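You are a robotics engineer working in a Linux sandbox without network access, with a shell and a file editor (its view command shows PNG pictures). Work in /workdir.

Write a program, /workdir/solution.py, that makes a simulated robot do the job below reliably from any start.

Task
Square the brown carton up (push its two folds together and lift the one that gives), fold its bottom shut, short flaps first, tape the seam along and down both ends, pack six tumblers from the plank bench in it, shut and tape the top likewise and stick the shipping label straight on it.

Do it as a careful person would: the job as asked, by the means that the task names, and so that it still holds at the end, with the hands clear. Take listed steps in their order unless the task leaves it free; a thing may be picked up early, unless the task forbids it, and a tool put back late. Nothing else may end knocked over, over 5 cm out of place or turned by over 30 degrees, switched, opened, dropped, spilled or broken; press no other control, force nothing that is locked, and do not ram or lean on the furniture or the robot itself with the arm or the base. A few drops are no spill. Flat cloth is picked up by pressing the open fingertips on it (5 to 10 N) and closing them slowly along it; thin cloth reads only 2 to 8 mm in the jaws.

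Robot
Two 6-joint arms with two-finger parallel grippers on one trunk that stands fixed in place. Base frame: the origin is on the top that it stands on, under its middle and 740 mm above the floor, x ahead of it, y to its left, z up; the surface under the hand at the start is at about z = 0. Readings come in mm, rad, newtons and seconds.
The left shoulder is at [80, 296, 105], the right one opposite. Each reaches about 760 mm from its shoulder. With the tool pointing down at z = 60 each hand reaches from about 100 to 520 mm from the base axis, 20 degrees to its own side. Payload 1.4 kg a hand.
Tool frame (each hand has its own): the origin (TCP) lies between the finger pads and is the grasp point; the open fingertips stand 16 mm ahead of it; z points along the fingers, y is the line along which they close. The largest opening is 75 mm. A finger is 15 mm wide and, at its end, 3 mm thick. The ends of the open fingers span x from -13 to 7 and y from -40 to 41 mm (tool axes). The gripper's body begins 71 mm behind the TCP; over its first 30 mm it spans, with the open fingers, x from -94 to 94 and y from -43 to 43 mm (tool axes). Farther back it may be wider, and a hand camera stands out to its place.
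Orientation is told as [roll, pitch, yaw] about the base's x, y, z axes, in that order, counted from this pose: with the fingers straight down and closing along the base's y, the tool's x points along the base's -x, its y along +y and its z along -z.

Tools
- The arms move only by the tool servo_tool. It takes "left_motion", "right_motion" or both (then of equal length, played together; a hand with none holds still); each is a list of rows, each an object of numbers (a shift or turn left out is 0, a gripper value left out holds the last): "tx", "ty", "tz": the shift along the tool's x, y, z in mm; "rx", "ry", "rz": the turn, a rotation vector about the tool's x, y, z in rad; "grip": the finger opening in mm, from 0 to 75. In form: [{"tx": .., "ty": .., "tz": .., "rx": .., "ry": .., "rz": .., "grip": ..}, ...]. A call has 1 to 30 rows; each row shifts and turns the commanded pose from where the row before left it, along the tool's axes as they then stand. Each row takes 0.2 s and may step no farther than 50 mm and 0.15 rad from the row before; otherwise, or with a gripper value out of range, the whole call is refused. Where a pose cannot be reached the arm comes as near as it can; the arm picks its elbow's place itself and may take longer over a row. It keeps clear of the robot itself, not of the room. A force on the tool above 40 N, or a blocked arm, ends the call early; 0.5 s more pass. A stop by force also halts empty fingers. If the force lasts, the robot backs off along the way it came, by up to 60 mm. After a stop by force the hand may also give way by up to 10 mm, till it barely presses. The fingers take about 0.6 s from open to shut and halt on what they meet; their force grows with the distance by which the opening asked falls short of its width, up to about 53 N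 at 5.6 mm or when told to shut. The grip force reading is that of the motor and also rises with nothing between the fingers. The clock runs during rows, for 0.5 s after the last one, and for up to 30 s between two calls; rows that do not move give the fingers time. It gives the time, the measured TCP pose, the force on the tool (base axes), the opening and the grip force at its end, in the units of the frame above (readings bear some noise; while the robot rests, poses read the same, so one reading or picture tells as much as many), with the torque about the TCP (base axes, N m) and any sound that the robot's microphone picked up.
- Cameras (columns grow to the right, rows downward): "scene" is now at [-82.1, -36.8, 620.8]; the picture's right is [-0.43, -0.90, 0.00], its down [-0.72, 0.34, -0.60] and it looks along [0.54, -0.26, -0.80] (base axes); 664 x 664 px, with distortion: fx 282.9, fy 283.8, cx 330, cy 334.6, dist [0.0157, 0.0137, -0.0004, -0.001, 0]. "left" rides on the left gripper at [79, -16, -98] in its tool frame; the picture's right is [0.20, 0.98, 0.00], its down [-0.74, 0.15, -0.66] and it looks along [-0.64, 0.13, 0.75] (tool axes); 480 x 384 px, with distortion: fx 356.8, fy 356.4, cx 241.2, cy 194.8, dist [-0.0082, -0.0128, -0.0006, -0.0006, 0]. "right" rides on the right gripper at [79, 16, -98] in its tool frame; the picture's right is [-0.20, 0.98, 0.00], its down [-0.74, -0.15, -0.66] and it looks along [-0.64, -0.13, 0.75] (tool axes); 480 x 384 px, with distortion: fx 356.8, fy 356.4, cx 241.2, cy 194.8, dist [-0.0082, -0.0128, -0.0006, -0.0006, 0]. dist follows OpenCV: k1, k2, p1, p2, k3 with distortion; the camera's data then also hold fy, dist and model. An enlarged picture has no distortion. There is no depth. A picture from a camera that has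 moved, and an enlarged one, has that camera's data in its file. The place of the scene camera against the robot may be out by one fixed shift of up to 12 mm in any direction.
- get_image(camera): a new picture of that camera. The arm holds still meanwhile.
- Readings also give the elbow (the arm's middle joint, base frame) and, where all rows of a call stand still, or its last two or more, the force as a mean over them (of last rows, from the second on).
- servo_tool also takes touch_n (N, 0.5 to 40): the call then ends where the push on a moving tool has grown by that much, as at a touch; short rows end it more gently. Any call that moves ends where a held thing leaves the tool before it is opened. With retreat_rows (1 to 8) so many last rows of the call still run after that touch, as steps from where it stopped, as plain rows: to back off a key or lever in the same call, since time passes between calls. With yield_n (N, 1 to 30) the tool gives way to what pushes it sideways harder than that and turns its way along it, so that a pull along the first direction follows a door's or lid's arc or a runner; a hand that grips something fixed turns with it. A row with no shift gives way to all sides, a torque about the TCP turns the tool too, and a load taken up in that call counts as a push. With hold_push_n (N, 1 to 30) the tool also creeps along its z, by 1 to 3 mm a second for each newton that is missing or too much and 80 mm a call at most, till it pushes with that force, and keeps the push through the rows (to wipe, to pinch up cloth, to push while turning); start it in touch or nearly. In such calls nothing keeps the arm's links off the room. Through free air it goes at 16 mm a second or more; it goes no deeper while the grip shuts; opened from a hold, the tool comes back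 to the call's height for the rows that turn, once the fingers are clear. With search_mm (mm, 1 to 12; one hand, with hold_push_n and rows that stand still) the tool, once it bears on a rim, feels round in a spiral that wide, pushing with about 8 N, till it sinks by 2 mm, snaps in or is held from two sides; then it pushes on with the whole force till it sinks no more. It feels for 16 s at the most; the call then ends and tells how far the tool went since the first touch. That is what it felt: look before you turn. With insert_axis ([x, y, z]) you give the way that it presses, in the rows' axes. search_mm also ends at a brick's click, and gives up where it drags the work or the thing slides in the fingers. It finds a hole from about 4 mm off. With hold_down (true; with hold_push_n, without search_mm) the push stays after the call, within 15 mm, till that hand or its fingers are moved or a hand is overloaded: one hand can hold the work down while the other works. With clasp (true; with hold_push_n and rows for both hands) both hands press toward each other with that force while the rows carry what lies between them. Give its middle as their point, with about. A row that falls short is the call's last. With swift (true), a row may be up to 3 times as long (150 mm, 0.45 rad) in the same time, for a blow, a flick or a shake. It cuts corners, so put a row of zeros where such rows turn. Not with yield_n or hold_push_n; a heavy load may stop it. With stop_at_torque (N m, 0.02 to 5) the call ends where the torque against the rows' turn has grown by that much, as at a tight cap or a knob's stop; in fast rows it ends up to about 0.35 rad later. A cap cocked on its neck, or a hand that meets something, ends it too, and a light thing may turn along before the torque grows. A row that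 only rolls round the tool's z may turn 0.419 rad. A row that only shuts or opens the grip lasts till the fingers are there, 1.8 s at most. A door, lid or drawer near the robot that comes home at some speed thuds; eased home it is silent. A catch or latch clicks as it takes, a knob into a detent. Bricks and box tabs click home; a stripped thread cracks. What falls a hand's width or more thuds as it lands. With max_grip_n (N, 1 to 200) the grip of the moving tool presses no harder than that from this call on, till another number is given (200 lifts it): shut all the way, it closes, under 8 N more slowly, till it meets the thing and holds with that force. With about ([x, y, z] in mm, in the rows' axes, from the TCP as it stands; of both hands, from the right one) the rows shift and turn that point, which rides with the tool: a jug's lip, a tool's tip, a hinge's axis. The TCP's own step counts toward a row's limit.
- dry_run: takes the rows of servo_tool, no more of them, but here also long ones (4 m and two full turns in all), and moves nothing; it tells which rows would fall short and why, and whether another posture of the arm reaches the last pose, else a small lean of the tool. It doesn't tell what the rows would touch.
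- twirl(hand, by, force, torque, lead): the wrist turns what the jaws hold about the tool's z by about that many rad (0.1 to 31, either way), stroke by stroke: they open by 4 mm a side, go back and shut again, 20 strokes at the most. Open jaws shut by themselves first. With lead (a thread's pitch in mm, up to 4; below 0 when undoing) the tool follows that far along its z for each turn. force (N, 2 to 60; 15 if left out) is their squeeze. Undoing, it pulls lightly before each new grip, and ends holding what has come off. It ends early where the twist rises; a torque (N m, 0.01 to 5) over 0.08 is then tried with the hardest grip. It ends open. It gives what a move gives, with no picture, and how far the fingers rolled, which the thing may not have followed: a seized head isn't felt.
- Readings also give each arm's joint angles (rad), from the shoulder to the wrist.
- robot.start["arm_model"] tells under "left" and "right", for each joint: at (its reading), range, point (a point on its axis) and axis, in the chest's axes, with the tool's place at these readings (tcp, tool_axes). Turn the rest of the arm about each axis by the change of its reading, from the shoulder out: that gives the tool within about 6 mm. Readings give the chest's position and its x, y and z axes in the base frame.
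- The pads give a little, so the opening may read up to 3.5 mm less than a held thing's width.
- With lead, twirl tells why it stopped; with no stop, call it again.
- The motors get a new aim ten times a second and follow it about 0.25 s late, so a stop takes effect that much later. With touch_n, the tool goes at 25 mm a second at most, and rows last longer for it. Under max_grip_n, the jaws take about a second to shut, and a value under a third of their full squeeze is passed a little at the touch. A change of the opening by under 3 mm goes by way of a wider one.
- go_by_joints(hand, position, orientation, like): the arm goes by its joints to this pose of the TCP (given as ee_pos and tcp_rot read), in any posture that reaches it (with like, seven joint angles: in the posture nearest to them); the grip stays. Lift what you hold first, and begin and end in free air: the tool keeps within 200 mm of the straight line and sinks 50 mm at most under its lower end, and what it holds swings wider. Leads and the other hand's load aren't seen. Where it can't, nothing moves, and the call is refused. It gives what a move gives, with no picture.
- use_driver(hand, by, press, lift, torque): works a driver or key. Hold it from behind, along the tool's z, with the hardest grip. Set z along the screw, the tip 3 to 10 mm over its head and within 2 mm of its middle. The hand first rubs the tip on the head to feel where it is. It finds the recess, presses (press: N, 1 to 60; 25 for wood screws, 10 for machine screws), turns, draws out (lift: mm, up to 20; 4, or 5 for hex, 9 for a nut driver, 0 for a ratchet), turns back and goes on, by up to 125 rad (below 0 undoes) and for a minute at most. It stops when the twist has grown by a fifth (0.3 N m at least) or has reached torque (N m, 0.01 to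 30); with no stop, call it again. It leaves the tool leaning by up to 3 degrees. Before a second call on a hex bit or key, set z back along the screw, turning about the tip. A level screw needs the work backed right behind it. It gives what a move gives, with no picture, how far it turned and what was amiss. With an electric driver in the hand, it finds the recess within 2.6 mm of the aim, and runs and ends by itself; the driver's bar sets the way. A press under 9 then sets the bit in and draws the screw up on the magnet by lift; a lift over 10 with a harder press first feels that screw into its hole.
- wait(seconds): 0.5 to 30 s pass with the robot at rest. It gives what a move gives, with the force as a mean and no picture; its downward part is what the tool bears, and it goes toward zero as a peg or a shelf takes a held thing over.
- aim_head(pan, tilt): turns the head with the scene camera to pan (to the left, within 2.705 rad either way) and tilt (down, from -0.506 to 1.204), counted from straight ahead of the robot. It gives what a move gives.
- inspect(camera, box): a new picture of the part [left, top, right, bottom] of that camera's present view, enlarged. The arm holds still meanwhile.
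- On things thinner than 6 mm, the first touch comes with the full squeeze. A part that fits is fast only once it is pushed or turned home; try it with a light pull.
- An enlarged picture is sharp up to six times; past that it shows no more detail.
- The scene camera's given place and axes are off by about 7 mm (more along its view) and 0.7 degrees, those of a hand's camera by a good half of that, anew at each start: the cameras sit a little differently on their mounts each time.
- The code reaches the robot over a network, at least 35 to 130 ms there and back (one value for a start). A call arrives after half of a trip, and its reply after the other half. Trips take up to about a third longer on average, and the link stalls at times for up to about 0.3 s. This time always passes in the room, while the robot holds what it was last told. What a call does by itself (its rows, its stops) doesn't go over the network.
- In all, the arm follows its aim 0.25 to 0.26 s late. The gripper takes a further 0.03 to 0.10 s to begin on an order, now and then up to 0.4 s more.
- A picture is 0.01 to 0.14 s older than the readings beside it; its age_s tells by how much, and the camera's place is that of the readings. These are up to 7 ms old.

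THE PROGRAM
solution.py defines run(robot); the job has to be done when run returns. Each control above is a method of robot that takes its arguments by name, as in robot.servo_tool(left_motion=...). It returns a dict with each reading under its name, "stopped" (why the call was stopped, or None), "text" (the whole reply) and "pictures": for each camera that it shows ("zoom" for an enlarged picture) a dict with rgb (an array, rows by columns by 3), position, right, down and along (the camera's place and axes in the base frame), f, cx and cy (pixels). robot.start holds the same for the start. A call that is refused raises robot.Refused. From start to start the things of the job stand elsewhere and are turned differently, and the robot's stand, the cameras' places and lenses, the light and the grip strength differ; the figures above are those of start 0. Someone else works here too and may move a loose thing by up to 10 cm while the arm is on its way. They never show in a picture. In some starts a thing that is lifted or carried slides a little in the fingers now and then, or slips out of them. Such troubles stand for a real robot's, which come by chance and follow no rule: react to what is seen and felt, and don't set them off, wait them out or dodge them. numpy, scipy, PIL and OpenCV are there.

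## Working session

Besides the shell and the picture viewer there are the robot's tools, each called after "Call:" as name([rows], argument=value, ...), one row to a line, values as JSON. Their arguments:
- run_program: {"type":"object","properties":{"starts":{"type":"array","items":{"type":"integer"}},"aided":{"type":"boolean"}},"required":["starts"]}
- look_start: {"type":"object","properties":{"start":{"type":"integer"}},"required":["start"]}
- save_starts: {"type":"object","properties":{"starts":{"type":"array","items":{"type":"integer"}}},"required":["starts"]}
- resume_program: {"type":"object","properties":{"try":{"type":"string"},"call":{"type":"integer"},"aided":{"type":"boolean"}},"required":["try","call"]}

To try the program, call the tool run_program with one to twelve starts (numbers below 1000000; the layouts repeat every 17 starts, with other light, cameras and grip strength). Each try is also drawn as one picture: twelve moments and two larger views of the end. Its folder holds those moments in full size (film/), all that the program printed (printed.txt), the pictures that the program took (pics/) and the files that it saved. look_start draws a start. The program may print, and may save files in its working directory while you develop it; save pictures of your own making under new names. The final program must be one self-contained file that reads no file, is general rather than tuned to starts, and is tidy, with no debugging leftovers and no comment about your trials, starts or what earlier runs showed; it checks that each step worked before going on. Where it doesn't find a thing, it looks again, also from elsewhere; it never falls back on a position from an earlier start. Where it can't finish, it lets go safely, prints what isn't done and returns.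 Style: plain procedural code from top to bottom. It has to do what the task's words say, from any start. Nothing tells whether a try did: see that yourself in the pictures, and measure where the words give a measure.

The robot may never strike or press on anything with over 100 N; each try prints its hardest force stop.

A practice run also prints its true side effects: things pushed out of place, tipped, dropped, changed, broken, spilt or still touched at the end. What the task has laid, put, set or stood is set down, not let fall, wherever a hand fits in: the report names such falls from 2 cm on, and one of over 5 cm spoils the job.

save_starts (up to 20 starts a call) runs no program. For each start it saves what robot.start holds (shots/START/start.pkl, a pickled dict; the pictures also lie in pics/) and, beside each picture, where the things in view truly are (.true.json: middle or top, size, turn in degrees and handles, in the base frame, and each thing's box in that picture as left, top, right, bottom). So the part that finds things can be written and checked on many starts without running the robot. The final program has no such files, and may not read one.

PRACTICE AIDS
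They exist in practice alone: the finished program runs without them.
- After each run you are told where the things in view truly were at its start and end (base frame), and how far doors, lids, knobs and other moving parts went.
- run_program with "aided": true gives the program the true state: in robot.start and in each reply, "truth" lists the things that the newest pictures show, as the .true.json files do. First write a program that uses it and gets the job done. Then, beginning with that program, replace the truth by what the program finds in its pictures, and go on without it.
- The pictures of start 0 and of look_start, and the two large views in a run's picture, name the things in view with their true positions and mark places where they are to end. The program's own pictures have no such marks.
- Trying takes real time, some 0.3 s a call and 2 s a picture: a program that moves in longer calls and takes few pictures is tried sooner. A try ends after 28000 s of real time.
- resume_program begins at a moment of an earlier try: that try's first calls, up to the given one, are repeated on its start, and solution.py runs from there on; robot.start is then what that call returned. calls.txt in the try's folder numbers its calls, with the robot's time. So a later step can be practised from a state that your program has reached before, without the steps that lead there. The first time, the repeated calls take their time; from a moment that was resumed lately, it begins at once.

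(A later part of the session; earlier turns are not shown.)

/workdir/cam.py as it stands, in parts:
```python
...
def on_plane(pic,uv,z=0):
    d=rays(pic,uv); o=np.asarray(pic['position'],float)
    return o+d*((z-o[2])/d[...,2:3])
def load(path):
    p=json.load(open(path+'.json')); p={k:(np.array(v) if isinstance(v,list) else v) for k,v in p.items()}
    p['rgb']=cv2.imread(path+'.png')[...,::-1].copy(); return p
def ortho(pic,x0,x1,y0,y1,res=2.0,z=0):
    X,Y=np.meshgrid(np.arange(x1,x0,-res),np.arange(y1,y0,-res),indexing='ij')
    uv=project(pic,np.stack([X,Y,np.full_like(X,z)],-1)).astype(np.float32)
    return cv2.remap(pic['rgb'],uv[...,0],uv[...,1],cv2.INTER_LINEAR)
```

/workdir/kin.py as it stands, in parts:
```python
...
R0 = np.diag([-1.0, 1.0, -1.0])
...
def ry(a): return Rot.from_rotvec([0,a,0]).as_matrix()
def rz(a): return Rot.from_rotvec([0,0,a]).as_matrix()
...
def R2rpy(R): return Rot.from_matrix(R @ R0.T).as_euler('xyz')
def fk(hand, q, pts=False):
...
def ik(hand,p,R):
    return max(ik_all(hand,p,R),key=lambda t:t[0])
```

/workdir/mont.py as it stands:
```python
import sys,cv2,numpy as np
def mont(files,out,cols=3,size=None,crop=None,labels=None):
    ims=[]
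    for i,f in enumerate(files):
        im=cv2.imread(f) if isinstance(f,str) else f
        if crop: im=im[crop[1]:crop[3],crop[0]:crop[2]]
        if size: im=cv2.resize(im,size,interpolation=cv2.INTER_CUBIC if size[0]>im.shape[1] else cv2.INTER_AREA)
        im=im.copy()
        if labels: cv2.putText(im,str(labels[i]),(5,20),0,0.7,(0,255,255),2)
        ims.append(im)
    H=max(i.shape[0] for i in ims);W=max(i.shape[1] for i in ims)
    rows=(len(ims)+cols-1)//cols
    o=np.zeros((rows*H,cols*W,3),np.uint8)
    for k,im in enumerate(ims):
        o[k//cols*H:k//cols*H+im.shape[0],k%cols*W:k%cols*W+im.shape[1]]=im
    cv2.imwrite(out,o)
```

Call:
run_program(starts=[0,7,12,13,6,2], aided=true)

```text
start 0: the program ran to its end; ended at 8 s after 7 calls; force stops 0; side effects: none; picture: runs/005_start0/film.png
truly, at the start (base frame, mm): tumbler middle [315.0, -142.0, 29.0], turned -34.0 degrees; brown carton inside top [215.0, -459.0, 74.0], turned -48.0 degrees; tumbler middle [351.0, -256.0, 29.0], turned -64.0 degrees; tumbler middle [171.0, -127.0, 29.0], turned -77.0 degrees; tumbler middle [250.0, -197.0, 29.0], turned -54.0 degrees; tumbler middle [475.0, -276.0, 29.0], turned -133.0 degrees; tumbler middle [272.0, -50.0, 29.0], turned -69.0 degrees; shipping label middle [414.0, -134.0, 75.0], turned -40.0 degrees; brown carton front top flap middle [306.0, -379.0, 2.0], turned to 0.0 degrees (shut 90.0, open 0.0); brown carton left top flap middle [283.0, -359.0, 8.0], turned to 0.0 degrees (shut 90.0, open 0.0); label feeder middle [436.0, -109.0, 38.0], turned -40.0 degrees; brown carton back top flap middle [399.0, -483.0, 11.0], turned to 0.0 degrees (shut 90.0, open 0.0); brown carton left wall middle [225.0, -410.0,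 8.0], turned to 2.0 degrees (shut 90.0, open 0.0); brown carton back wall middle [338.0, -537.0, 11.0], turned to 178.0 degrees (shut 90.0, open 0.0); brown carton left bottom flap middle [167.0, -462.0, 8.0], turned to 0.0 degrees (shut 90.0, open 0.0); brown carton front bottom flap middle [184.0, -487.0, 2.0], turned to 0.0 degrees (shut 90.0, open 0.0)
truly, at the end (base frame, mm): brown carton middle [245.0, -433.0, 2.0], turned -48.0 degrees; tumbler middle [315.0, -142.0, 29.0], turned -34.0 degrees; tumbler middle [351.0, -256.0, 29.0], turned -64.0 degrees; tumbler middle [171.0, -127.0, 29.0], turned -77.0 degrees; tumbler middle [250.0, -197.0, 29.0], turned -54.0 degrees; tumbler middle [475.0, -276.0, 29.0], turned -133.0 degrees; tumbler middle [272.0, -50.0, 29.0], turned -69.0 degrees; shipping label middle [414.0, -134.0, 75.0], turned -40.0 degrees; brown carton left bottom flap middle [167.0, -462.0, 8.0], turned to 0.0 degrees (shut 90.0, open 0.0); brown carton left wall middle [225.0, -410.0, 8.0], turned to 2.0 degrees (shut 90.0, open 0.0)
truly, parts that move: brown carton front top flap turns from 90 (shut) to 0 (open) degrees: 0 at the start, 0 to 0 on the way, 0 at the end; brown carton left top flap turns from 90 (shut) to 0 (open) degrees: 0 at the start, 0 to 0 on the way, 0 at the end; brown carton back top flap turns from 90 (shut) to 0 (open) degrees: 0 at the start, 0 to 0 on the way, 0 at the end; brown carton left wall turns from 90 (shut) to 0 (open) degrees: 2 at the start, 2 to 2 on the way, 2 at the end; brown carton back wall turns from 90 (shut) to 0 (open) degrees: 178 at the start, 178 to 178 on the way, 178 at the end; brown carton left bottom flap turns from 90 (shut) to 0 (open) degrees: 0 at the start, 0 to 0 on the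 way, 0 at the end; brown carton front bottom flap turns from 90 (shut) to 0 (open) degrees: 0 at the start, 0 to 0 on the way, 0 at the end; brown carton back bottom flap turns from 90 (shut) to 0 (open) degrees: 0 at the start, 0 to 0 on the way, 0 at the end

start 7: the program ran to its end; ended at 7 s after 7 calls; force stops 0; side effects: none; picture: runs/005_start7/film.png
truly, at the start (base frame, mm): brown carton middle [365.0, -514.0, 2.0], turned -52.0 degrees; tumbler middle [494.0, -409.0, 29.0], turned -95.0 degrees; brown carton inside top [334.0, -538.0, 74.0], turned -52.0 degrees; tumbler middle [310.0, -160.0, 29.0], turned -45.0 degrees; tumbler middle [367.0, -217.0, 29.0], turned -45.0 degrees; tumbler middle [310.0, -274.0, 29.0], turned -45.0 degrees; tumbler middle [424.0, -274.0, 29.0], turned -45.0 degrees; tumbler middle [252.0, -217.0, 29.0], turned -45.0 degrees; shipping label middle [540.0, -337.0, 75.0], turned -45.0 degrees; brown carton left bottom flap middle [285.0, -538.0, 8.0], turned to 0.0 degrees (shut 90.0, open 0.0); brown carton front bottom flap middle [301.0, -564.0, 2.0], turned to 0.0 degrees (shut 90.0, open 0.0); brown carton back bottom flap middle [387.0, -674.0, 11.0], turned to 0.0 degrees (shut 90.0, open 0.0); brown carton left wall middle [346.0, -490.0, 8.0], turned to 2.0 degrees (shut 90.0, open 0.0); brown carton right bottom flap middle [409.0, -695.0, 4.0], turned to -0.0 degrees (shut 90.0, open 0.0); brown carton back wall middle [451.0, -624.0, 11.0], turned to 178.0 degrees (shut 90.0, open 0.0); brown carton left top flap middle [407.0, -442.0, 8.0], turned to 0.0 degrees (shut 90.0, open 0.0)
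truly, at the end (base frame, mm): brown carton middle [365.0, -514.0, 2.0], turned -52.0 degrees; tumbler middle [494.0, -409.0, 29.0], turned -95.0 degrees; tumbler middle [310.0, -160.0, 29.0], turned -45.0 degrees; tumbler middle [367.0, -217.0, 29.0], turned -45.0 degrees; tumbler middle [310.0, -274.0, 29.0], turned -45.0 degrees; tumbler middle [424.0, -274.0, 29.0], turned -45.0 degrees; tumbler middle [252.0, -217.0, 29.0], turned -45.0 degrees; shipping label middle [540.0, -337.0, 75.0], turned -45.0 degrees
truly, parts that move: brown carton left bottom flap turns from 90 (shut) to 0 (open) degrees: 0 at the start, 0 to 0 on the way, 0 at the end; brown carton front bottom flap turns from 90 (shut) to 0 (open) degrees: 0 at the start, 0 to 0 on the way, 0 at the end; brown carton back bottom flap turns from 90 (shut) to 0 (open) degrees: 0 at the start, 0 to 0 on the way, 0 at the end; brown carton left wall turns from 90 (shut) to 0 (open) degrees: 2 at the start, 2 to 2 on the way, 2 at the end; brown carton right bottom flap turns from 90 (shut) to 0 (open) degrees: -0 at the start, -0 to -0 on the way, -0 at the end; brown carton back wall turns from 90 (shut) to 0 (open) degrees: 178 at the start, 178 to 178 on the way, 178 at the end; brown carton left top flap turns from 90 (shut) to 0 (open) degrees: 0 at the start, 0 to 0 on the way, 0 at the end

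start 12: the program ran to its end; ended at 8 s after 7 calls; force stops 0; side effects: none; picture: runs/005_start12/film.png
truly, at the start (base frame, mm): brown carton middle [316.0, -478.0, 2.0], turned -26.0 degrees; tumbler middle [398.0, -177.0, 29.0], turned -14.0 degrees; brown carton inside top [299.0, -513.0, 74.0], turned -26.0 degrees; tumbler middle [376.0, -321.0, 29.0], turned -38.0 degrees; tumbler middle [297.0, -277.0, 29.0], turned -58.0 degrees; tumbler middle [450.0, -280.0, 29.0], turned -43.0 degrees; tumbler middle [309.0, -126.0, 29.0], turned -40.0 degrees; tumbler middle [236.0, -200.0, 29.0], turned -49.0 degrees; shipping label middle [552.0, -396.0, 75.0], turned -18.0 degrees; brown carton left bottom flap middle [256.0, -535.0, 8.0], turned to 0.0 degrees (shut 90.0, open 0.0); brown carton front bottom flap middle [281.0, -551.0, 2.0], turned to 0.0 degrees (shut 90.0, open 0.0); brown carton left wall middle [289.0, -465.0, 8.0], turned to 2.0 degrees (shut 90.0, open 0.0); brown carton back bottom flap middle [407.0, -611.0, 11.0], turned to 0.0 degrees (shut 90.0, open 0.0); brown carton left top flap middle [323.0, -395.0, 8.0], turned to 0.0 degrees (shut 90.0, open 0.0); brown carton back wall middle [443.0, -538.0, 11.0], turned to 178.0 degrees (shut 90.0, open 0.0); brown carton front top flap middle [351.0, -404.0, 2.0], turned to 0.0 degrees (shut 90.0, open 0.0)
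truly, at the end (base frame, mm): brown carton middle [316.0, -478.0, 2.0], turned -26.0 degrees; tumbler middle [398.0, -177.0, 29.0], turned -14.0 degrees; tumbler middle [376.0, -321.0, 29.0], turned -38.0 degrees; tumbler middle [297.0, -277.0, 29.0], turned -58.0 degrees; tumbler middle [450.0, -280.0, 29.0], turned -43.0 degrees; tumbler middle [309.0, -126.0, 29.0], turned -40.0 degrees; tumbler middle [236.0, -200.0, 29.0], turned -49.0 degrees; shipping label middle [552.0, -396.0, 75.0], turned -18.0 degrees
truly, parts that move: brown carton left bottom flap turns from 90 (shut) to 0 (open) degrees: 0 at the start, 0 to 0 on the way, 0 at the end; brown carton front bottom flap turns from 90 (shut) to 0 (open) degrees: 0 at the start, 0 to 0 on the way, 0 at the end; brown carton left wall turns from 90 (shut) to 0 (open) degrees: 2 at the start, 2 to 2 on the way, 2 at the end; brown carton back bottom flap turns from 90 (shut) to 0 (open) degrees: 0 at the start, 0 to 0 on the way, 0 at the end; brown carton left top flap turns from 90 (shut) to 0 (open) degrees: 0 at the start, 0 to 0 on the way, 0 at the end; brown carton back wall turns from 90 (shut) to 0 (open) degrees: 178 at the start, 178 to 178 on the way, 178 at the end; brown carton front top flap turns from 90 (shut) to 0 (open) degrees: 0 at the start, 0 to 0 on the way, 0 at the end

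start 13: the program ran to its end; ended at 7 s after 7 calls; force stops 0; side effects: none; picture: runs/005_start13/film.png
truly, at the start (base frame, mm): tumbler middle [239.0, -89.0, 29.0], turned -45.0 degrees; tumbler middle [296.0, -261.0, 29.0], turned -45.0 degrees; tumbler middle [296.0, -146.0, 29.0], turned -45.0 degrees; tumbler middle [239.0, -204.0, 29.0], turned -45.0 degrees; tumbler middle [354.0, -204.0, 29.0], turned -45.0 degrees; tumbler middle [182.0, -146.0, 29.0], turned -45.0 degrees; shipping label middle [469.0, -267.0, 75.0], turned -45.0 degrees; label feeder middle [492.0, -243.0, 38.0], turned -45.0 degrees; brown carton left top flap middle [376.0, -387.0, 8.0], turned to 0.0 degrees (shut 90.0, open 0.0); brown carton front top flap middle [400.0, -406.0, 2.0], turned to 0.0 degrees (shut 90.0, open 0.0); brown carton left wall middle [322.0, -442.0, 8.0], turned to 2.0 degrees (shut 90.0, open 0.0); brown carton back top flap middle [499.0, -505.0, 11.0], turned to 0.0 degrees (shut 90.0, open 0.0); brown carton left bottom flap middle [267.0, -497.0, 8.0], turned to 0.0 degrees (shut 90.0, open 0.0); brown carton front bottom flap middle [285.0, -521.0, 2.0], turned to 0.0 degrees (shut 90.0, open 0.0); brown carton back bottom flap middle [384.0, -620.0, 11.0], turned to 0.0 degrees (shut 90.0, open 0.0); carton leaflet middle [802.0, -287.0, 133.0], turned -45.0 degrees
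truly, at the end (base frame, mm): brown carton middle [343.0, -463.0, 2.0], turned -45.0 degrees; tumbler middle [239.0, -89.0, 29.0], turned -45.0 degrees; brown carton inside top [315.0, -491.0, 74.0], turned -45.0 degrees; tumbler middle [296.0, -261.0, 29.0], turned -45.0 degrees; tumbler middle [296.0, -146.0, 29.0], turned -45.0 degrees; tumbler middle [239.0, -204.0, 29.0], turned -45.0 degrees; tumbler middle [354.0, -204.0, 29.0], turned -45.0 degrees; tumbler middle [182.0, -146.0, 29.0], turned -45.0 degrees; shipping label middle [469.0, -267.0, 75.0], turned -45.0 degrees
truly, parts that move: brown carton left top flap turns from 90 (shut) to 0 (open) degrees: 0 at the start, 0 to 0 on the way, 0 at the end; brown carton front top flap turns from 90 (shut) to 0 (open) degrees: 0 at the start, 0 to 0 on the way, 0 at the end; brown carton left wall turns from 90 (shut) to 0 (open) degrees: 2 at the start, 2 to 2 on the way, 2 at the end; brown carton back top flap turns from 90 (shut) to 0 (open) degrees: 0 at the start, 0 to 0 on the way, 0 at the end; brown carton left bottom flap turns from 90 (shut) to 0 (open) degrees: 0 at the start, 0 to 0 on the way, 0 at the end; brown carton front bottom flap turns from 90 (shut) to 0 (open) degrees: 0 at the start, 0 to 0 on the way, 0 at the end; brown carton back bottom flap turns from 90 (shut) to 0 (open) degrees: 0 at the start, 0 to 0 on the way, 0 at the end

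start 6: the program ran to its end; ended at 8 s after 7 calls; force stops 0; side effects: none; picture: runs/005_start6/film.png
truly, at the start (base frame, mm): tumbler middle [261.0, -50.0, 29.0], turned -55.0 degrees; tumbler middle [19.0, -126.0, 29.0], turned -20.0 degrees; tumbler middle [266.0, -179.0, 29.0], turned -23.0 degrees; tumbler middle [318.0, 9.0, 29.0], turned -47.0 degrees; tumbler middle [354.0, -227.0, 29.0], turned 131.0 degrees; tumbler middle [183.0, -140.0, 29.0], turned -26.0 degrees; shipping label middle [364.0, -103.0, 75.0], turned -65.0 degrees; brown carton back top flap middle [403.0, -379.0, 11.0], turned to 0.0 degrees (shut 90.0, open 0.0); brown carton front top flap middle [273.0, -328.0, 2.0], turned to 0.0 degrees (shut 90.0, open 0.0); brown carton left top flap middle [244.0, -320.0, 8.0], turned to 0.0 degrees (shut 90.0, open 0.0); brown carton back wall middle [374.0, -454.0, 11.0], turned to 178.0 degrees (shut 90.0, open 0.0); label feeder middle [394.0, -89.0, 38.0], turned -65.0 degrees; brown carton left wall middle [215.0, -392.0, 8.0], turned to 2.0 degrees (shut 90.0, open 0.0); brown carton back bottom flap middle [344.0, -530.0, 11.0], turned to 0.0 degrees (shut 90.0, open 0.0); brown carton front bottom flap middle [214.0, -479.0, 2.0], turned to 0.0 degrees (shut 90.0, open 0.0); brown carton left bottom flap middle [187.0, -465.0, 8.0], turned to 0.0 degrees (shut 90.0, open 0.0)
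truly, at the end (base frame, mm): brown carton middle [243.0, -403.0, 2.0], turned -21.0 degrees; tumbler middle [261.0, -50.0, 29.0], turned -55.0 degrees; tumbler middle [19.0, -126.0, 29.0], turned -20.0 degrees; tumbler middle [266.0, -179.0, 29.0], turned -23.0 degrees; tumbler middle [318.0, 9.0, 29.0], turned -47.0 degrees; tumbler middle [354.0, -227.0, 29.0], turned 131.0 degrees; tumbler middle [183.0, -140.0, 29.0], turned -26.0 degrees; shipping label middle [364.0, -103.0, 75.0], turned -65.0 degrees; brown carton left bottom flap middle [187.0, -465.0, 8.0], turned to 0.0 degrees (shut 90.0, open 0.0); brown carton left wall middle [215.0, -392.0, 8.0], turned to 2.0 degrees (shut 90.0, open 0.0)
truly, parts that move: brown carton back top flap turns from 90 (shut) to 0 (open) degrees: 0 at the start, 0 to 0 on the way, 0 at the end; brown carton front top flap turns from 90 (shut) to 0 (open) degrees: 0 at the start, 0 to 0 on the way, 0 at the end; brown carton left top flap turns from 90 (shut) to 0 (open) degrees: 0 at the start, 0 to 0 on the way, 0 at the end; brown carton back wall turns from 90 (shut) to 0 (open) degrees: 178 at the start, 178 to 178 on the way, 178 at the end; brown carton left wall turns from 90 (shut) to 0 (open) degrees: 2 at the start, 2 to 2 on the way, 2 at the end; brown carton back bottom flap turns from 90 (shut) to 0 (open) degrees: 0 at the start, 0 to 0 on the way, 0 at the end; brown carton front bottom flap turns from 90 (shut) to 0 (open) degrees: 0 at the start, 0 to 0 on the way, 0 at the end; brown carton left bottom flap turns from 90 (shut) to 0 (open) degrees: 0 at the start, 0 to 0 on the way, 0 at the end

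start 2: the program ran to its end; ended at 8 s after 8 calls; force stops 0; side effects: none; picture: runs/005_start2/film.png
truly, at the start (base frame, mm): tumbler middle [269.0, 6.0, 29.0], turned -106.0 degrees; brown carton inside top [144.0, -153.0, 74.0], turned -86.0 degrees; tumbler middle [337.0, 95.0, 29.0], turned -98.0 degrees; tumbler middle [184.0, 84.0, 29.0], turned -82.0 degrees; tumbler middle [309.0, 208.0, 29.0], turned -109.0 degrees; tumbler middle [212.0, 179.0, 29.0], turned -66.0 degrees; tumbler middle [186.0, 9.0, 29.0], turned -96.0 degrees; shipping label middle [384.0, -43.0, 75.0], turned -92.0 degrees; brown carton back top flap middle [275.0, -283.0, 11.0], turned to 0.0 degrees (shut 90.0, open 0.0); carton leaflet middle [591.0, -367.0, 133.0], turned -81.0 degrees; brown carton back wall middle [194.0, -289.0, 11.0], turned to 178.0 degrees (shut 90.0, open 0.0); brown carton front top flap middle [264.0, -143.0, 2.0], turned to 0.0 degrees (shut 90.0, open 0.0); brown carton left top flap middle [258.0, -114.0, 8.0], turned to 0.0 degrees (shut 90.0, open 0.0); label feeder middle [417.0, -45.0, 38.0], turned -92.0 degrees; red tape gun middle [173.0, -487.0, 29.0], turned 15.0 degrees; brown carton left wall middle [181.0, -120.0, 8.0], turned to 2.0 degrees (shut 90.0, open 0.0)
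truly, at the end (base frame, mm): brown carton middle [183.0, -150.0, 2.0], turned -86.0 degrees; tumbler middle [269.0, 6.0, 29.0], turned -106.0 degrees; brown carton inside top [144.0, -153.0, 74.0], turned -86.0 degrees; tumbler middle [337.0, 95.0, 29.0], turned -98.0 degrees; tumbler middle [184.0, 84.0, 29.0], turned -82.0 degrees; tumbler middle [309.0, 208.0, 29.0], turned -109.0 degrees; tumbler middle [212.0, 179.0, 29.0], turned -66.0 degrees; tumbler middle [186.0, 9.0, 29.0], turned -96.0 degrees; shipping label middle [384.0, -43.0, 75.0], turned -92.0 degrees; red tape gun middle [173.0, -487.0, 29.0], turned 15.0 degrees; brown carton back bottom flap middle [113.0, -295.0, 11.0], turned to 0.0 degrees (shut 90.0, open 0.0)
truly, parts that move: brown carton back top flap turns from 90 (shut) to 0 (open) degrees: 0 at the start, 0 to 0 on the way, 0 at the end; brown carton back wall turns from 90 (shut) to 0 (open) degrees: 178 at the start, 178 to 178 on the way, 178 at the end; brown carton front top flap turns from 90 (shut) to 0 (open) degrees: 0 at the start, 0 to 0 on the way, 0 at the end; brown carton left top flap turns from 90 (shut) to 0 (open) degrees: 0 at the start, 0 to 0 on the way, 0 at the end; brown carton left wall turns from 90 (shut) to 0 (open) degrees: 2 at the start, 2 to 2 on the way, 2 at the end; brown carton back bottom flap turns from 90 (shut) to 0 (open) degrees: 0 at the start, 0 to 0 on the way, 0 at the end
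```

```bash
cd /workdir; ls runs/005_start0/pics; python3 -c "
from mont import *
from cam import *
import json,glob
ims=[];ims2=[]
for s in (0,7,12,13,6,2):
    d=f'runs/005_start{s}/'
    p=load(d+'pics/005_scene')
    o=ortho(p,-200,900,-1100,500,2.5)[...,::-1].copy()
    def px(x,y): return int((500-y)/2.5),int((900-x)/2.5)
    for x in range(-200,901,100):
        for y in range(-1100,501,100): cv2.circle(o,px(x,y),1,(255,255,0),-1)
    cv2.circle(o,px(0,0),4,(0,0,255),1)
    for y in (-300,300): cv2.circle(o,px(60,y),int(500/2.5),(0,255,0),1)
    ims.append(o); ims2.append(d+'pics/005_scene.png')
    T=json.load(open(d+'truth.json'))
    print(s,T.get('red tape gun'),T.get('carton leaflet',{}).get('centre'))
mont(ims,'v/a.png',3,labels=(0,7,12,13,6,2))
mont(ims2,'v/b.png',3,labels=(0,7,12,13,6,2),crop=(0,100,664,500))
"
```

```text
000_left.json
000_left.png
000_right.json
000_right.png
000_scene.json
000_scene.png
006_scene.json
006_scene.png
008_scene.json
008_scene.pngTraceback (most recent call last):
  File "<string>", line 8, in <module>
    p=load(d+'pics/005_scene')
  File "/workdir/cam.py", line 20, in load
    p=json.load(open(path+'.json')); p={k:(np.array(v) if isinstance(v,list) else v) for k,v in p.items()}
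                ~~~~^^^^^^^^^^^^^^
FileNotFoundError: [Errno 2] No such file or directory: 'runs/005_start0/pics/005_scene.json'
```

View /workdir/v/a.png

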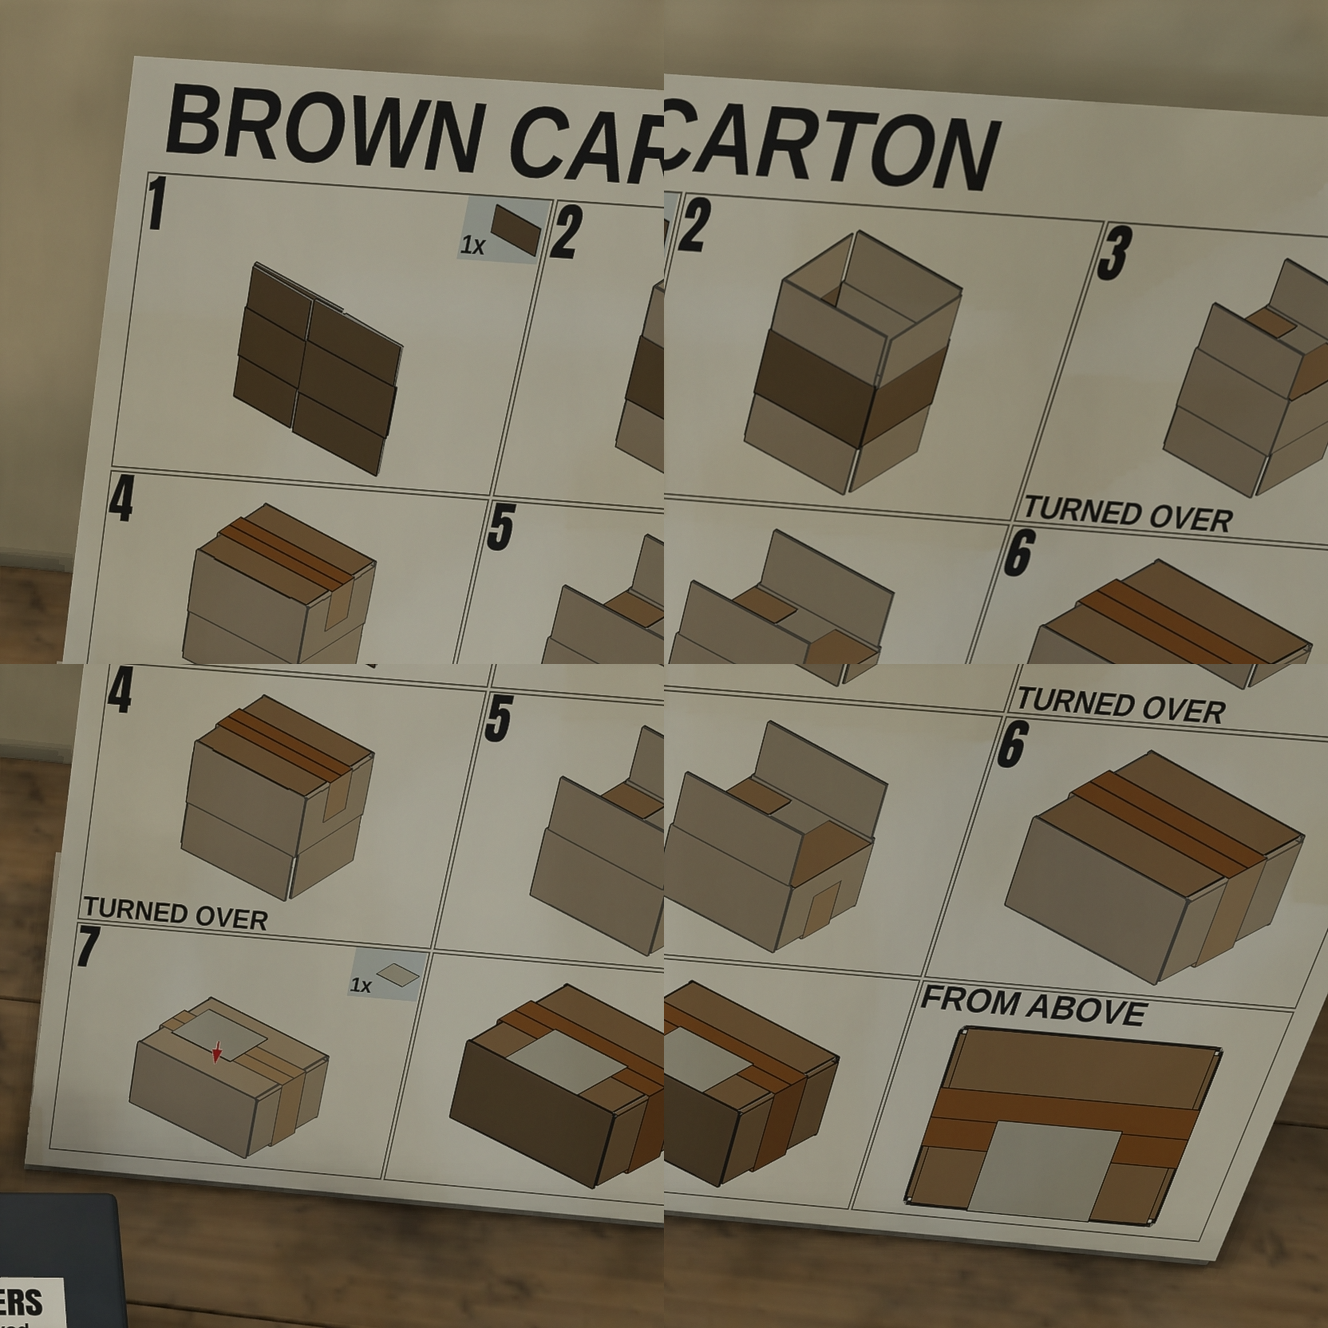

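```bash
cd /workdir; ls runs/005_start2/pics; python3 -c "
from mont import *
from cam import *
import json,glob
ims=[];ims2=[]
for s in (0,7,12,13,6,2):
    d=f'runs/005_start{s}/'
    p=load(d+'pics/006_scene')
    o=ortho(p,-200,900,-1100,500,2.5)[...,::-1].copy()
    def px(x,y): return int((500-y)/2.5),int((900-x)/2.5)
    for x in range(-200,901,100):
        for y in range(-1100,501,100): cv2.circle(o,px(x,y),1,(255,255,0),-1)
    cv2.circle(o,px(0,0),4,(0,0,255),1)
    for y in (-300,300): cv2.circle(o,px(60,y),int(500/2.5),(0,255,0),1)
    ims.append(o); ims2.append(d+'pics/006_scene.png')
    T=json.load(open(d+'truth.json'))
    print(s,T.get('red tape gun'),T.get('carton leaflet',{}).get('centre'))
mont(ims,'v/a.png',3,labels=(0,7,12,13,6,2))
mont(ims2,'v/b.png',3,labels=(0,7,12,13,6,2),crop=(0,100,664,500))
" && echo ok
```

```text
000_left.json
000_left.png
000_right.json
000_right.png
000_scene.json
000_scene.png
006_scene.json
006_scene.png
007_zoom.json
007_zoom.png
009_scene.json
009_scene.png
0 None None
7 None None
12 None None
13 None None
6 None None
2 {'name': 'red tape gun', 'centre': [173.0, -487.0, 29.0], 'size': [307.0, 125.0, 58.0], 'yaw': 15.0, 'tilt': 0, 'foot_top_z': [0.0, 58.0], 'handles': [[87.0, -527.0, 29.0]]} None
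ok
```

View /workdir/v/a.png

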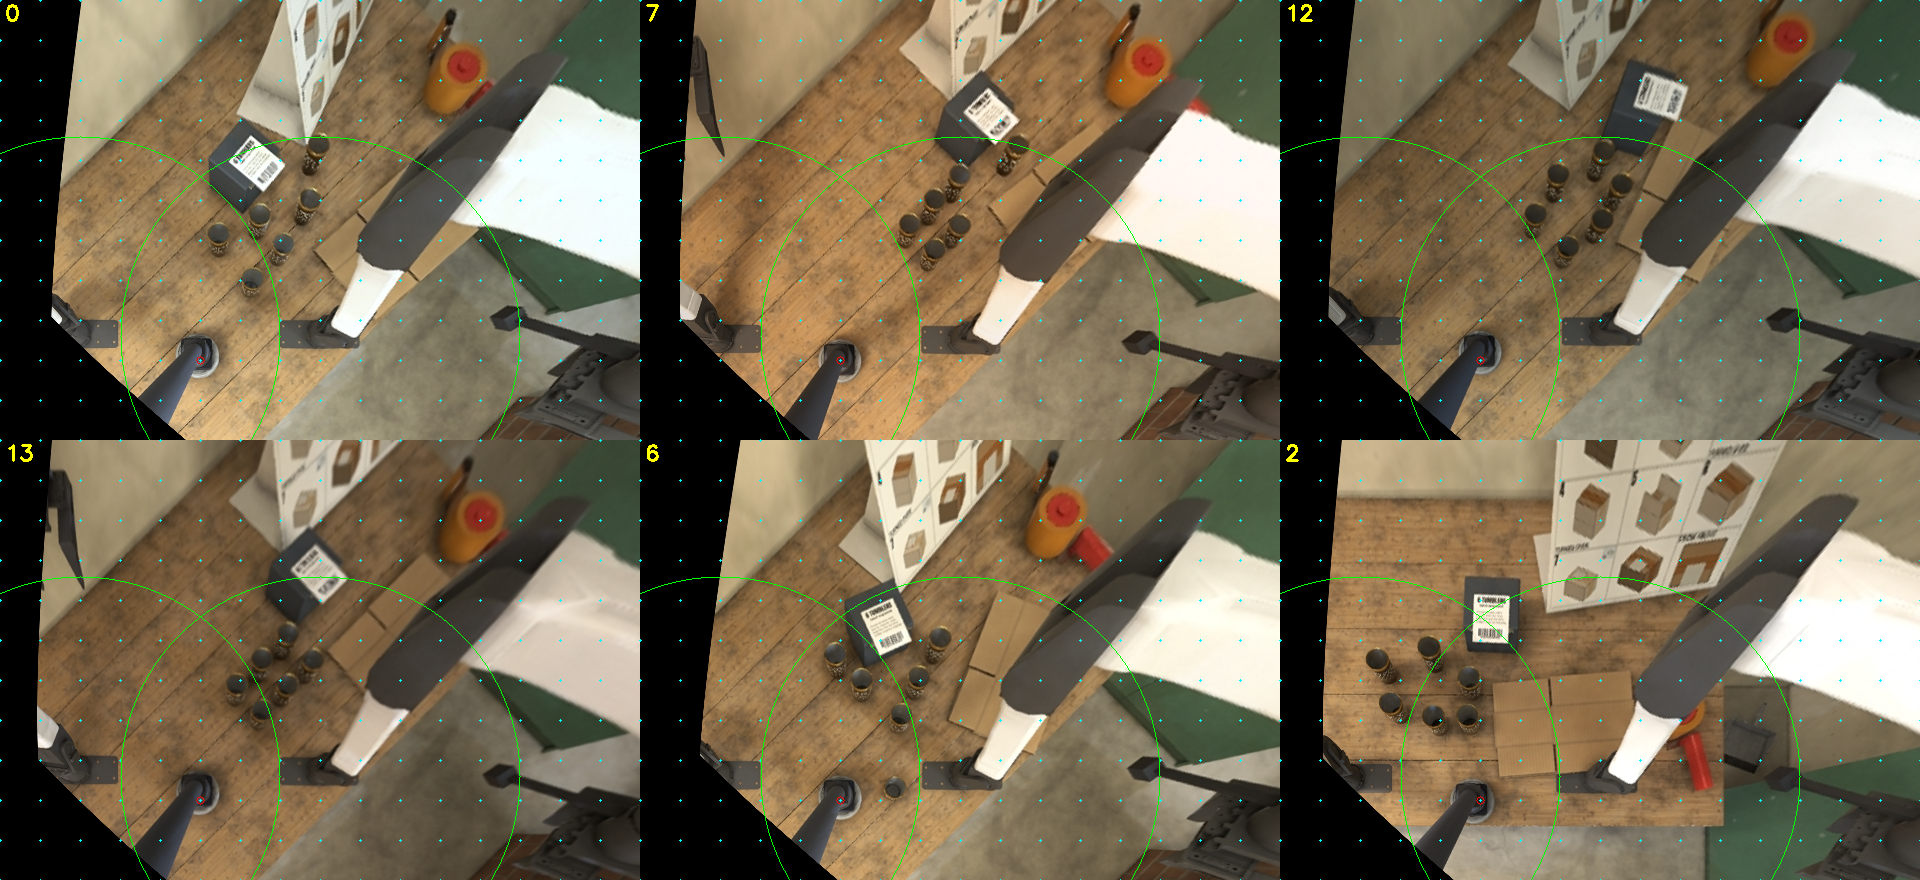

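```bash
cd /workdir; cat > solution.py <<'E'
import sys; sys.path.insert(0,'/workdir')
import os, time, json, numpy as np
from kin import *
from cam import *
np.set_printoptions(precision=3,suppress=True)
def goq(robot,h,q):
    p,R=fk(h,q)
    return robot.go_by_joints(hand=h, position=p.tolist(), orientation=R2rpy(R).tolist(),like=[q[0],q[1],0]+list(q[2:]))
def run(robot):
    goq(robot,'right',[-1.0,0.0,1.3,1.2,1.57,0])
    goq(robot,'right',[-1.8,0.4,1.2,1.2,1.57,0])
    robot.aim_head(pan=-0.65,tilt=0.7)
    r=robot.get_image(camera='scene'); p=r['pictures']['scene']
    print([t for t in r['truth'] if 'gun' in t['name']])
    rgb=p['rgb'].astype(int); m=(rgb[...,0]>2.2*rgb[...,1])&(rgb[...,0]>90)
    m[:,:200]=0; m[:200]=0; m[450:]=0; m[:,450:]=0
    v,u=np.nonzero(m); u,v=np.median(u),np.median(v)
    r=robot.inspect(camera='scene',box=[u-65,v-55,u+45,v+55])
    print([t for t in r['truth'] if 'gun' in t['name']])
E
```

```text
(no output)
```

Call:
run_program(starts=[12,13], aided=true)

```text
start 12: the program ran to its end; ended at 4 s after 5 calls; force stops 0; side effects: none; picture: runs/006_start12/film.png
truly, at the start (base frame, mm): brown carton middle [316.0, -478.0, 2.0], turned -26.0 degrees; tumbler middle [398.0, -177.0, 29.0], turned -14.0 degrees; brown carton inside top [299.0, -513.0, 74.0], turned -26.0 degrees; tumbler middle [376.0, -321.0, 29.0], turned -38.0 degrees; tumbler middle [297.0, -277.0, 29.0], turned -58.0 degrees; tumbler middle [450.0, -280.0, 29.0], turned -43.0 degrees; tumbler middle [309.0, -126.0, 29.0], turned -40.0 degrees; tumbler middle [236.0, -200.0, 29.0], turned -49.0 degrees; shipping label middle [552.0, -396.0, 75.0], turned -18.0 degrees; brown carton left bottom flap middle [256.0,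 -535.0, 8.0], turned to 0.0 degrees (shut 90.0, open 0.0); brown carton front bottom flap middle [281.0, -551.0, 2.0], turned to 0.0 degrees (shut 90.0, open 0.0); brown carton left wall middle [289.0, -465.0, 8.0], turned to 2.0 degrees (shut 90.0, open 0.0); brown carton back bottom flap middle [407.0, -611.0, 11.0], turned to 0.0 degrees (shut 90.0, open 0.0); brown carton left top flap middle [323.0, -395.0, 8.0], turned to 0.0 degrees (shut 90.0, open 0.0); brown carton back wall middle [443.0, -538.0, 11.0], turned to 178.0 degrees (shut 90.0, open 0.0); brown carton front top flap middle [351.0, -404.0, 2.0], turned to 0.0 degrees (shut 90.0, open 0.0)
truly, at the end (base frame, mm): brown carton middle [316.0, -478.0, 2.0], turned -26.0 degrees; tumbler middle [398.0, -177.0, 29.0], turned -14.0 degrees; brown carton inside top [299.0, -513.0, 74.0], turned -26.0 degrees; tumbler middle [376.0, -321.0, 29.0], turned -38.0 degrees; tumbler middle [297.0, -277.0, 29.0], turned -58.0 degrees; tumbler middle [450.0, -280.0, 29.0], turned -43.0 degrees; tumbler middle [309.0, -126.0, 29.0], turned -40.0 degrees; tumbler middle [236.0, -200.0, 29.0], turned -49.0 degrees; shipping label middle [552.0, -396.0, 75.0], turned -18.0 degrees; brown carton left bottom flap middle [256.0, -535.0, 8.0], turned to 0.0 degrees (shut 90.0, open 0.0); brown carton front bottom flap middle [281.0, -551.0, 2.0], turned to 0.0 degrees (shut 90.0, open 0.0); brown carton left wall middle [289.0, -465.0, 8.0], turned to 2.0 degrees (shut 90.0, open 0.0)
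truly, parts that move: brown carton left bottom flap turns from 90 (shut) to 0 (open) degrees: 0 at the start, 0 to 0 on the way, 0 at the end; brown carton front bottom flap turns from 90 (shut) to 0 (open) degrees: 0 at the start, 0 to 0 on the way, 0 at the end; brown carton left wall turns from 90 (shut) to 0 (open) degrees: 2 at the start, 2 to 2 on the way, 2 at the end; brown carton back bottom flap turns from 90 (shut) to 0 (open) degrees: 0 at the start, 0 to 0 on the way, 0 at the end; brown carton left top flap turns from 90 (shut) to 0 (open) degrees: 0 at the start, 0 to 0 on the way, 0 at the end; brown carton back wall turns from 90 (shut) to 0 (open) degrees: 178 at the start, 178 to 178 on the way, 178 at the end; brown carton front top flap turns from 90 (shut) to 0 (open) degrees: 0 at the start, 0 to 0 on the way, 0 at the end
[]
[]

start 13: the program ran to its end; ended at 4 s after 5 calls; force stops 0; side effects: none; picture: runs/006_start13/film.png
truly, at the start (base frame, mm): tumbler middle [239.0, -89.0, 29.0], turned -45.0 degrees; tumbler middle [296.0, -261.0, 29.0], turned -45.0 degrees; tumbler middle [296.0, -146.0, 29.0], turned -45.0 degrees; tumbler middle [239.0, -204.0, 29.0], turned -45.0 degrees; tumbler middle [354.0, -204.0, 29.0], turned -45.0 degrees; tumbler middle [182.0, -146.0, 29.0], turned -45.0 degrees; shipping label middle [469.0, -267.0, 75.0], turned -45.0 degrees; label feeder middle [492.0, -243.0, 38.0], turned -45.0 degrees; brown carton left top flap middle [376.0, -387.0, 8.0], turned to 0.0 degrees (shut 90.0, open 0.0); brown carton front top flap middle [400.0, -406.0, 2.0], turned to 0.0 degrees (shut 90.0, open 0.0); brown carton left wall middle [322.0, -442.0, 8.0], turned to 2.0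 degrees (shut 90.0, open 0.0); brown carton back top flap middle [499.0, -505.0, 11.0], turned to 0.0 degrees (shut 90.0, open 0.0); brown carton left bottom flap middle [267.0, -497.0, 8.0], turned to 0.0 degrees (shut 90.0, open 0.0); brown carton front bottom flap middle [285.0, -521.0, 2.0], turned to 0.0 degrees (shut 90.0, open 0.0); brown carton back bottom flap middle [384.0, -620.0, 11.0], turned to 0.0 degrees (shut 90.0, open 0.0); carton leaflet middle [802.0, -287.0, 133.0], turned -45.0 degrees
truly, at the end (base frame, mm): brown carton middle [343.0, -463.0, 2.0], turned -45.0 degrees; tumbler middle [239.0, -89.0, 29.0], turned -45.0 degrees; brown carton inside top [315.0, -491.0, 74.0], turned -45.0 degrees; tumbler middle [296.0, -261.0, 29.0], turned -45.0 degrees; tumbler middle [296.0, -146.0, 29.0], turned -45.0 degrees; tumbler middle [239.0, -204.0, 29.0], turned -45.0 degrees; tumbler middle [354.0, -204.0, 29.0], turned -45.0 degrees; tumbler middle [182.0, -146.0, 29.0], turned -45.0 degrees; shipping label middle [469.0, -267.0, 75.0], turned -45.0 degrees; brown carton left bottom flap middle [267.0, -497.0, 8.0], turned to 0.0 degrees (shut 90.0, open 0.0); brown carton front bottom flap middle [285.0, -521.0, 2.0], turned to 0.0 degrees (shut 90.0, open 0.0)
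truly, parts that move: brown carton left top flap turns from 90 (shut) to 0 (open) degrees: 0 at the start, 0 to 0 on the way, 0 at the end; brown carton front top flap turns from 90 (shut) to 0 (open) degrees: 0 at the start, 0 to 0 on the way, 0 at the end; brown carton left wall turns from 90 (shut) to 0 (open) degrees: 2 at the start, 2 to 2 on the way, 2 at the end; brown carton back top flap turns from 90 (shut) to 0 (open) degrees: 0 at the start, 0 to 0 on the way, 0 at the end; brown carton left bottom flap turns from 90 (shut) to 0 (open) degrees: 0 at the start, 0 to 0 on the way, 0 at the end; brown carton front bottom flap turns from 90 (shut) to 0 (open) degrees: 0 at the start, 0 to 0 on the way, 0 at the end; brown carton back bottom flap turns from 90 (shut) to 0 (open) degrees: 0 at the start, 0 to 0 on the way, 0 at the end
[]
[]
```

```bash
cd /workdir; ls runs/006_start12/pics; python3 -c "
from mont import *
import glob
mont([sorted(glob.glob(f'runs/006_start{s}/pics/*zoom.png'))[0] for s in (12,13)]+['runs/005_start2/pics/007_zoom.png'],'v/a.png',3)
" && echo ok
```

```text
000_left.json
000_left.png
000_right.json
000_right.png
000_scene.json
000_scene.png
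004_scene.json
004_scene.png
005_zoom.json
005_zoom.png
ok
```

View /workdir/v/a.png

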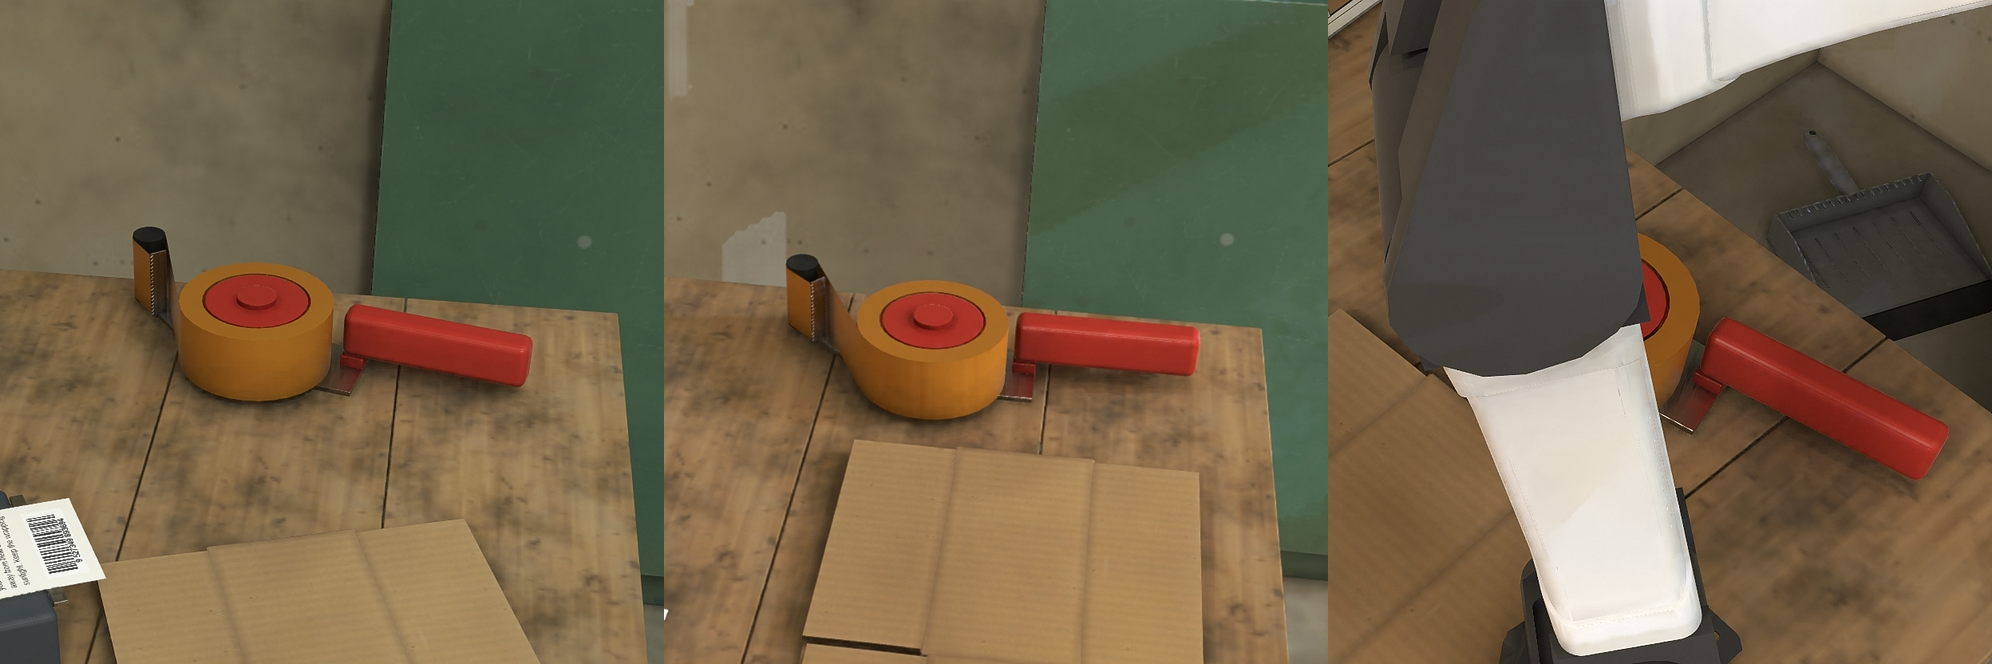

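```bash
cd /workdir; python3 -c "
from cam import *
from kin import *
np.set_printoptions(precision=0,suppress=True)
for s,pts in ((12,[(257,297,58),(150,235,54),(352,308,44),(525,338,44)]),(13,[(933-664,316,58),(803-664,263,54),(1022-664,318,44),(1196-664,331,44)])):
    p=load(f'runs/006_start{s}/pics/005_zoom')
    for u,v,z in pts:
        P=on_plane(p,[u,v],z); print(s,P,np.hypot(P[0]-60,P[1]+300))
for s in range(17):
    p=load(f'shots/{s}/pics/000_scene')
    rgb=p['rgb'].astype(int); m=(rgb[...,0]>2.6*rgb[...,1])&(rgb[...,0]>90)
    v,u=np.nonzero(m); P=on_plane(p,np.c_[u,v],36); k=(np.hypot(P[:,0]-60,P[:,1]+300)<950)&(P[:,1]<-300)
    P=P[k]
    if len(P)>5:
        i=np.argmin(P[:,0]+P[:,1]); print(s,len(P),'end',P[i],np.hypot(P[i,0]-60,P[i,1]+300))
for tilt in (1.0,1.1,1.2,1.3,1.4,1.5,1.57):
  for roll in (0,1.57):
    rs=[r for r in range(100,900,5) if ik('right',[60+r,-300,29],ry(-tilt)@R0@rz(roll))[0]>0.0]
    print(tilt,roll,min(rs),max(rs))
"
```

```text
12 [ 730. -712.   58.] 786.0914109298898
12 [ 857. -710.   54.] 895.9506306748146
12 [ 696. -771.   44.] 791.5532241801544
12 [ 592. -840.   44.] 757.9777154388746
13 [ 642. -640.   58.] 674.4669298076253
13 [ 764. -612.   54.] 770.363324237786
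13 [ 619. -704.   44.] 689.209570047494
13 [ 530. -791.   44.] 680.1775818508015
0 15 end [ 623. -670.   36.] 673.7982659166853
1 699 end [ 123. -462.   36.] 173.348187744227
2 1451 end [  22. -558.   36.] 260.7282029512647
3 169 end [ 470. -737.   36.] 599.4388176696705
4 181 end [ 502. -810.   36.] 675.0004975753202
5 76 end [ 516. -798.   36.] 675.0034076088101
6 287 end [ 643. -538.   36.] 629.9167317401023
7 309 end [ 566. -852.   36.] 749.1216454080036
8 60 end [ 490. -768.   36.] 635.9328163003318
9 1697 end [  50. -459.   36.] 159.46664382945917
10 1275 end [  70. -494.   36.] 194.5359701247663
11 208 end [ 513. -783.   36.] 662.2407289485274
12 431 end [ 596. -845.   36.] 764.3040611324373
13 45 end [ 529. -787.   36.] 676.3098679505001
14 202 end [ 530. -810.   36.] 693.6682365651878
15 121 end [ 509. -777.   36.] 655.0803066179528
16 224 end [ 491. -759.   36.] 629.9579591340812
1.0 0 175 705
1.0 1.57 100 730
1.1 0 260 725
1.1 1.57 100 745
1.2 0 300 740
1.2 1.57 100 755
1.3 0 320 755
1.3 1.57 100 765
1.4 0 335 765
1.4 1.57 100 770
1.5 0 435 770
1.5 1.57 100 770
1.57 0 490 775
1.57 1.57 100 765
```

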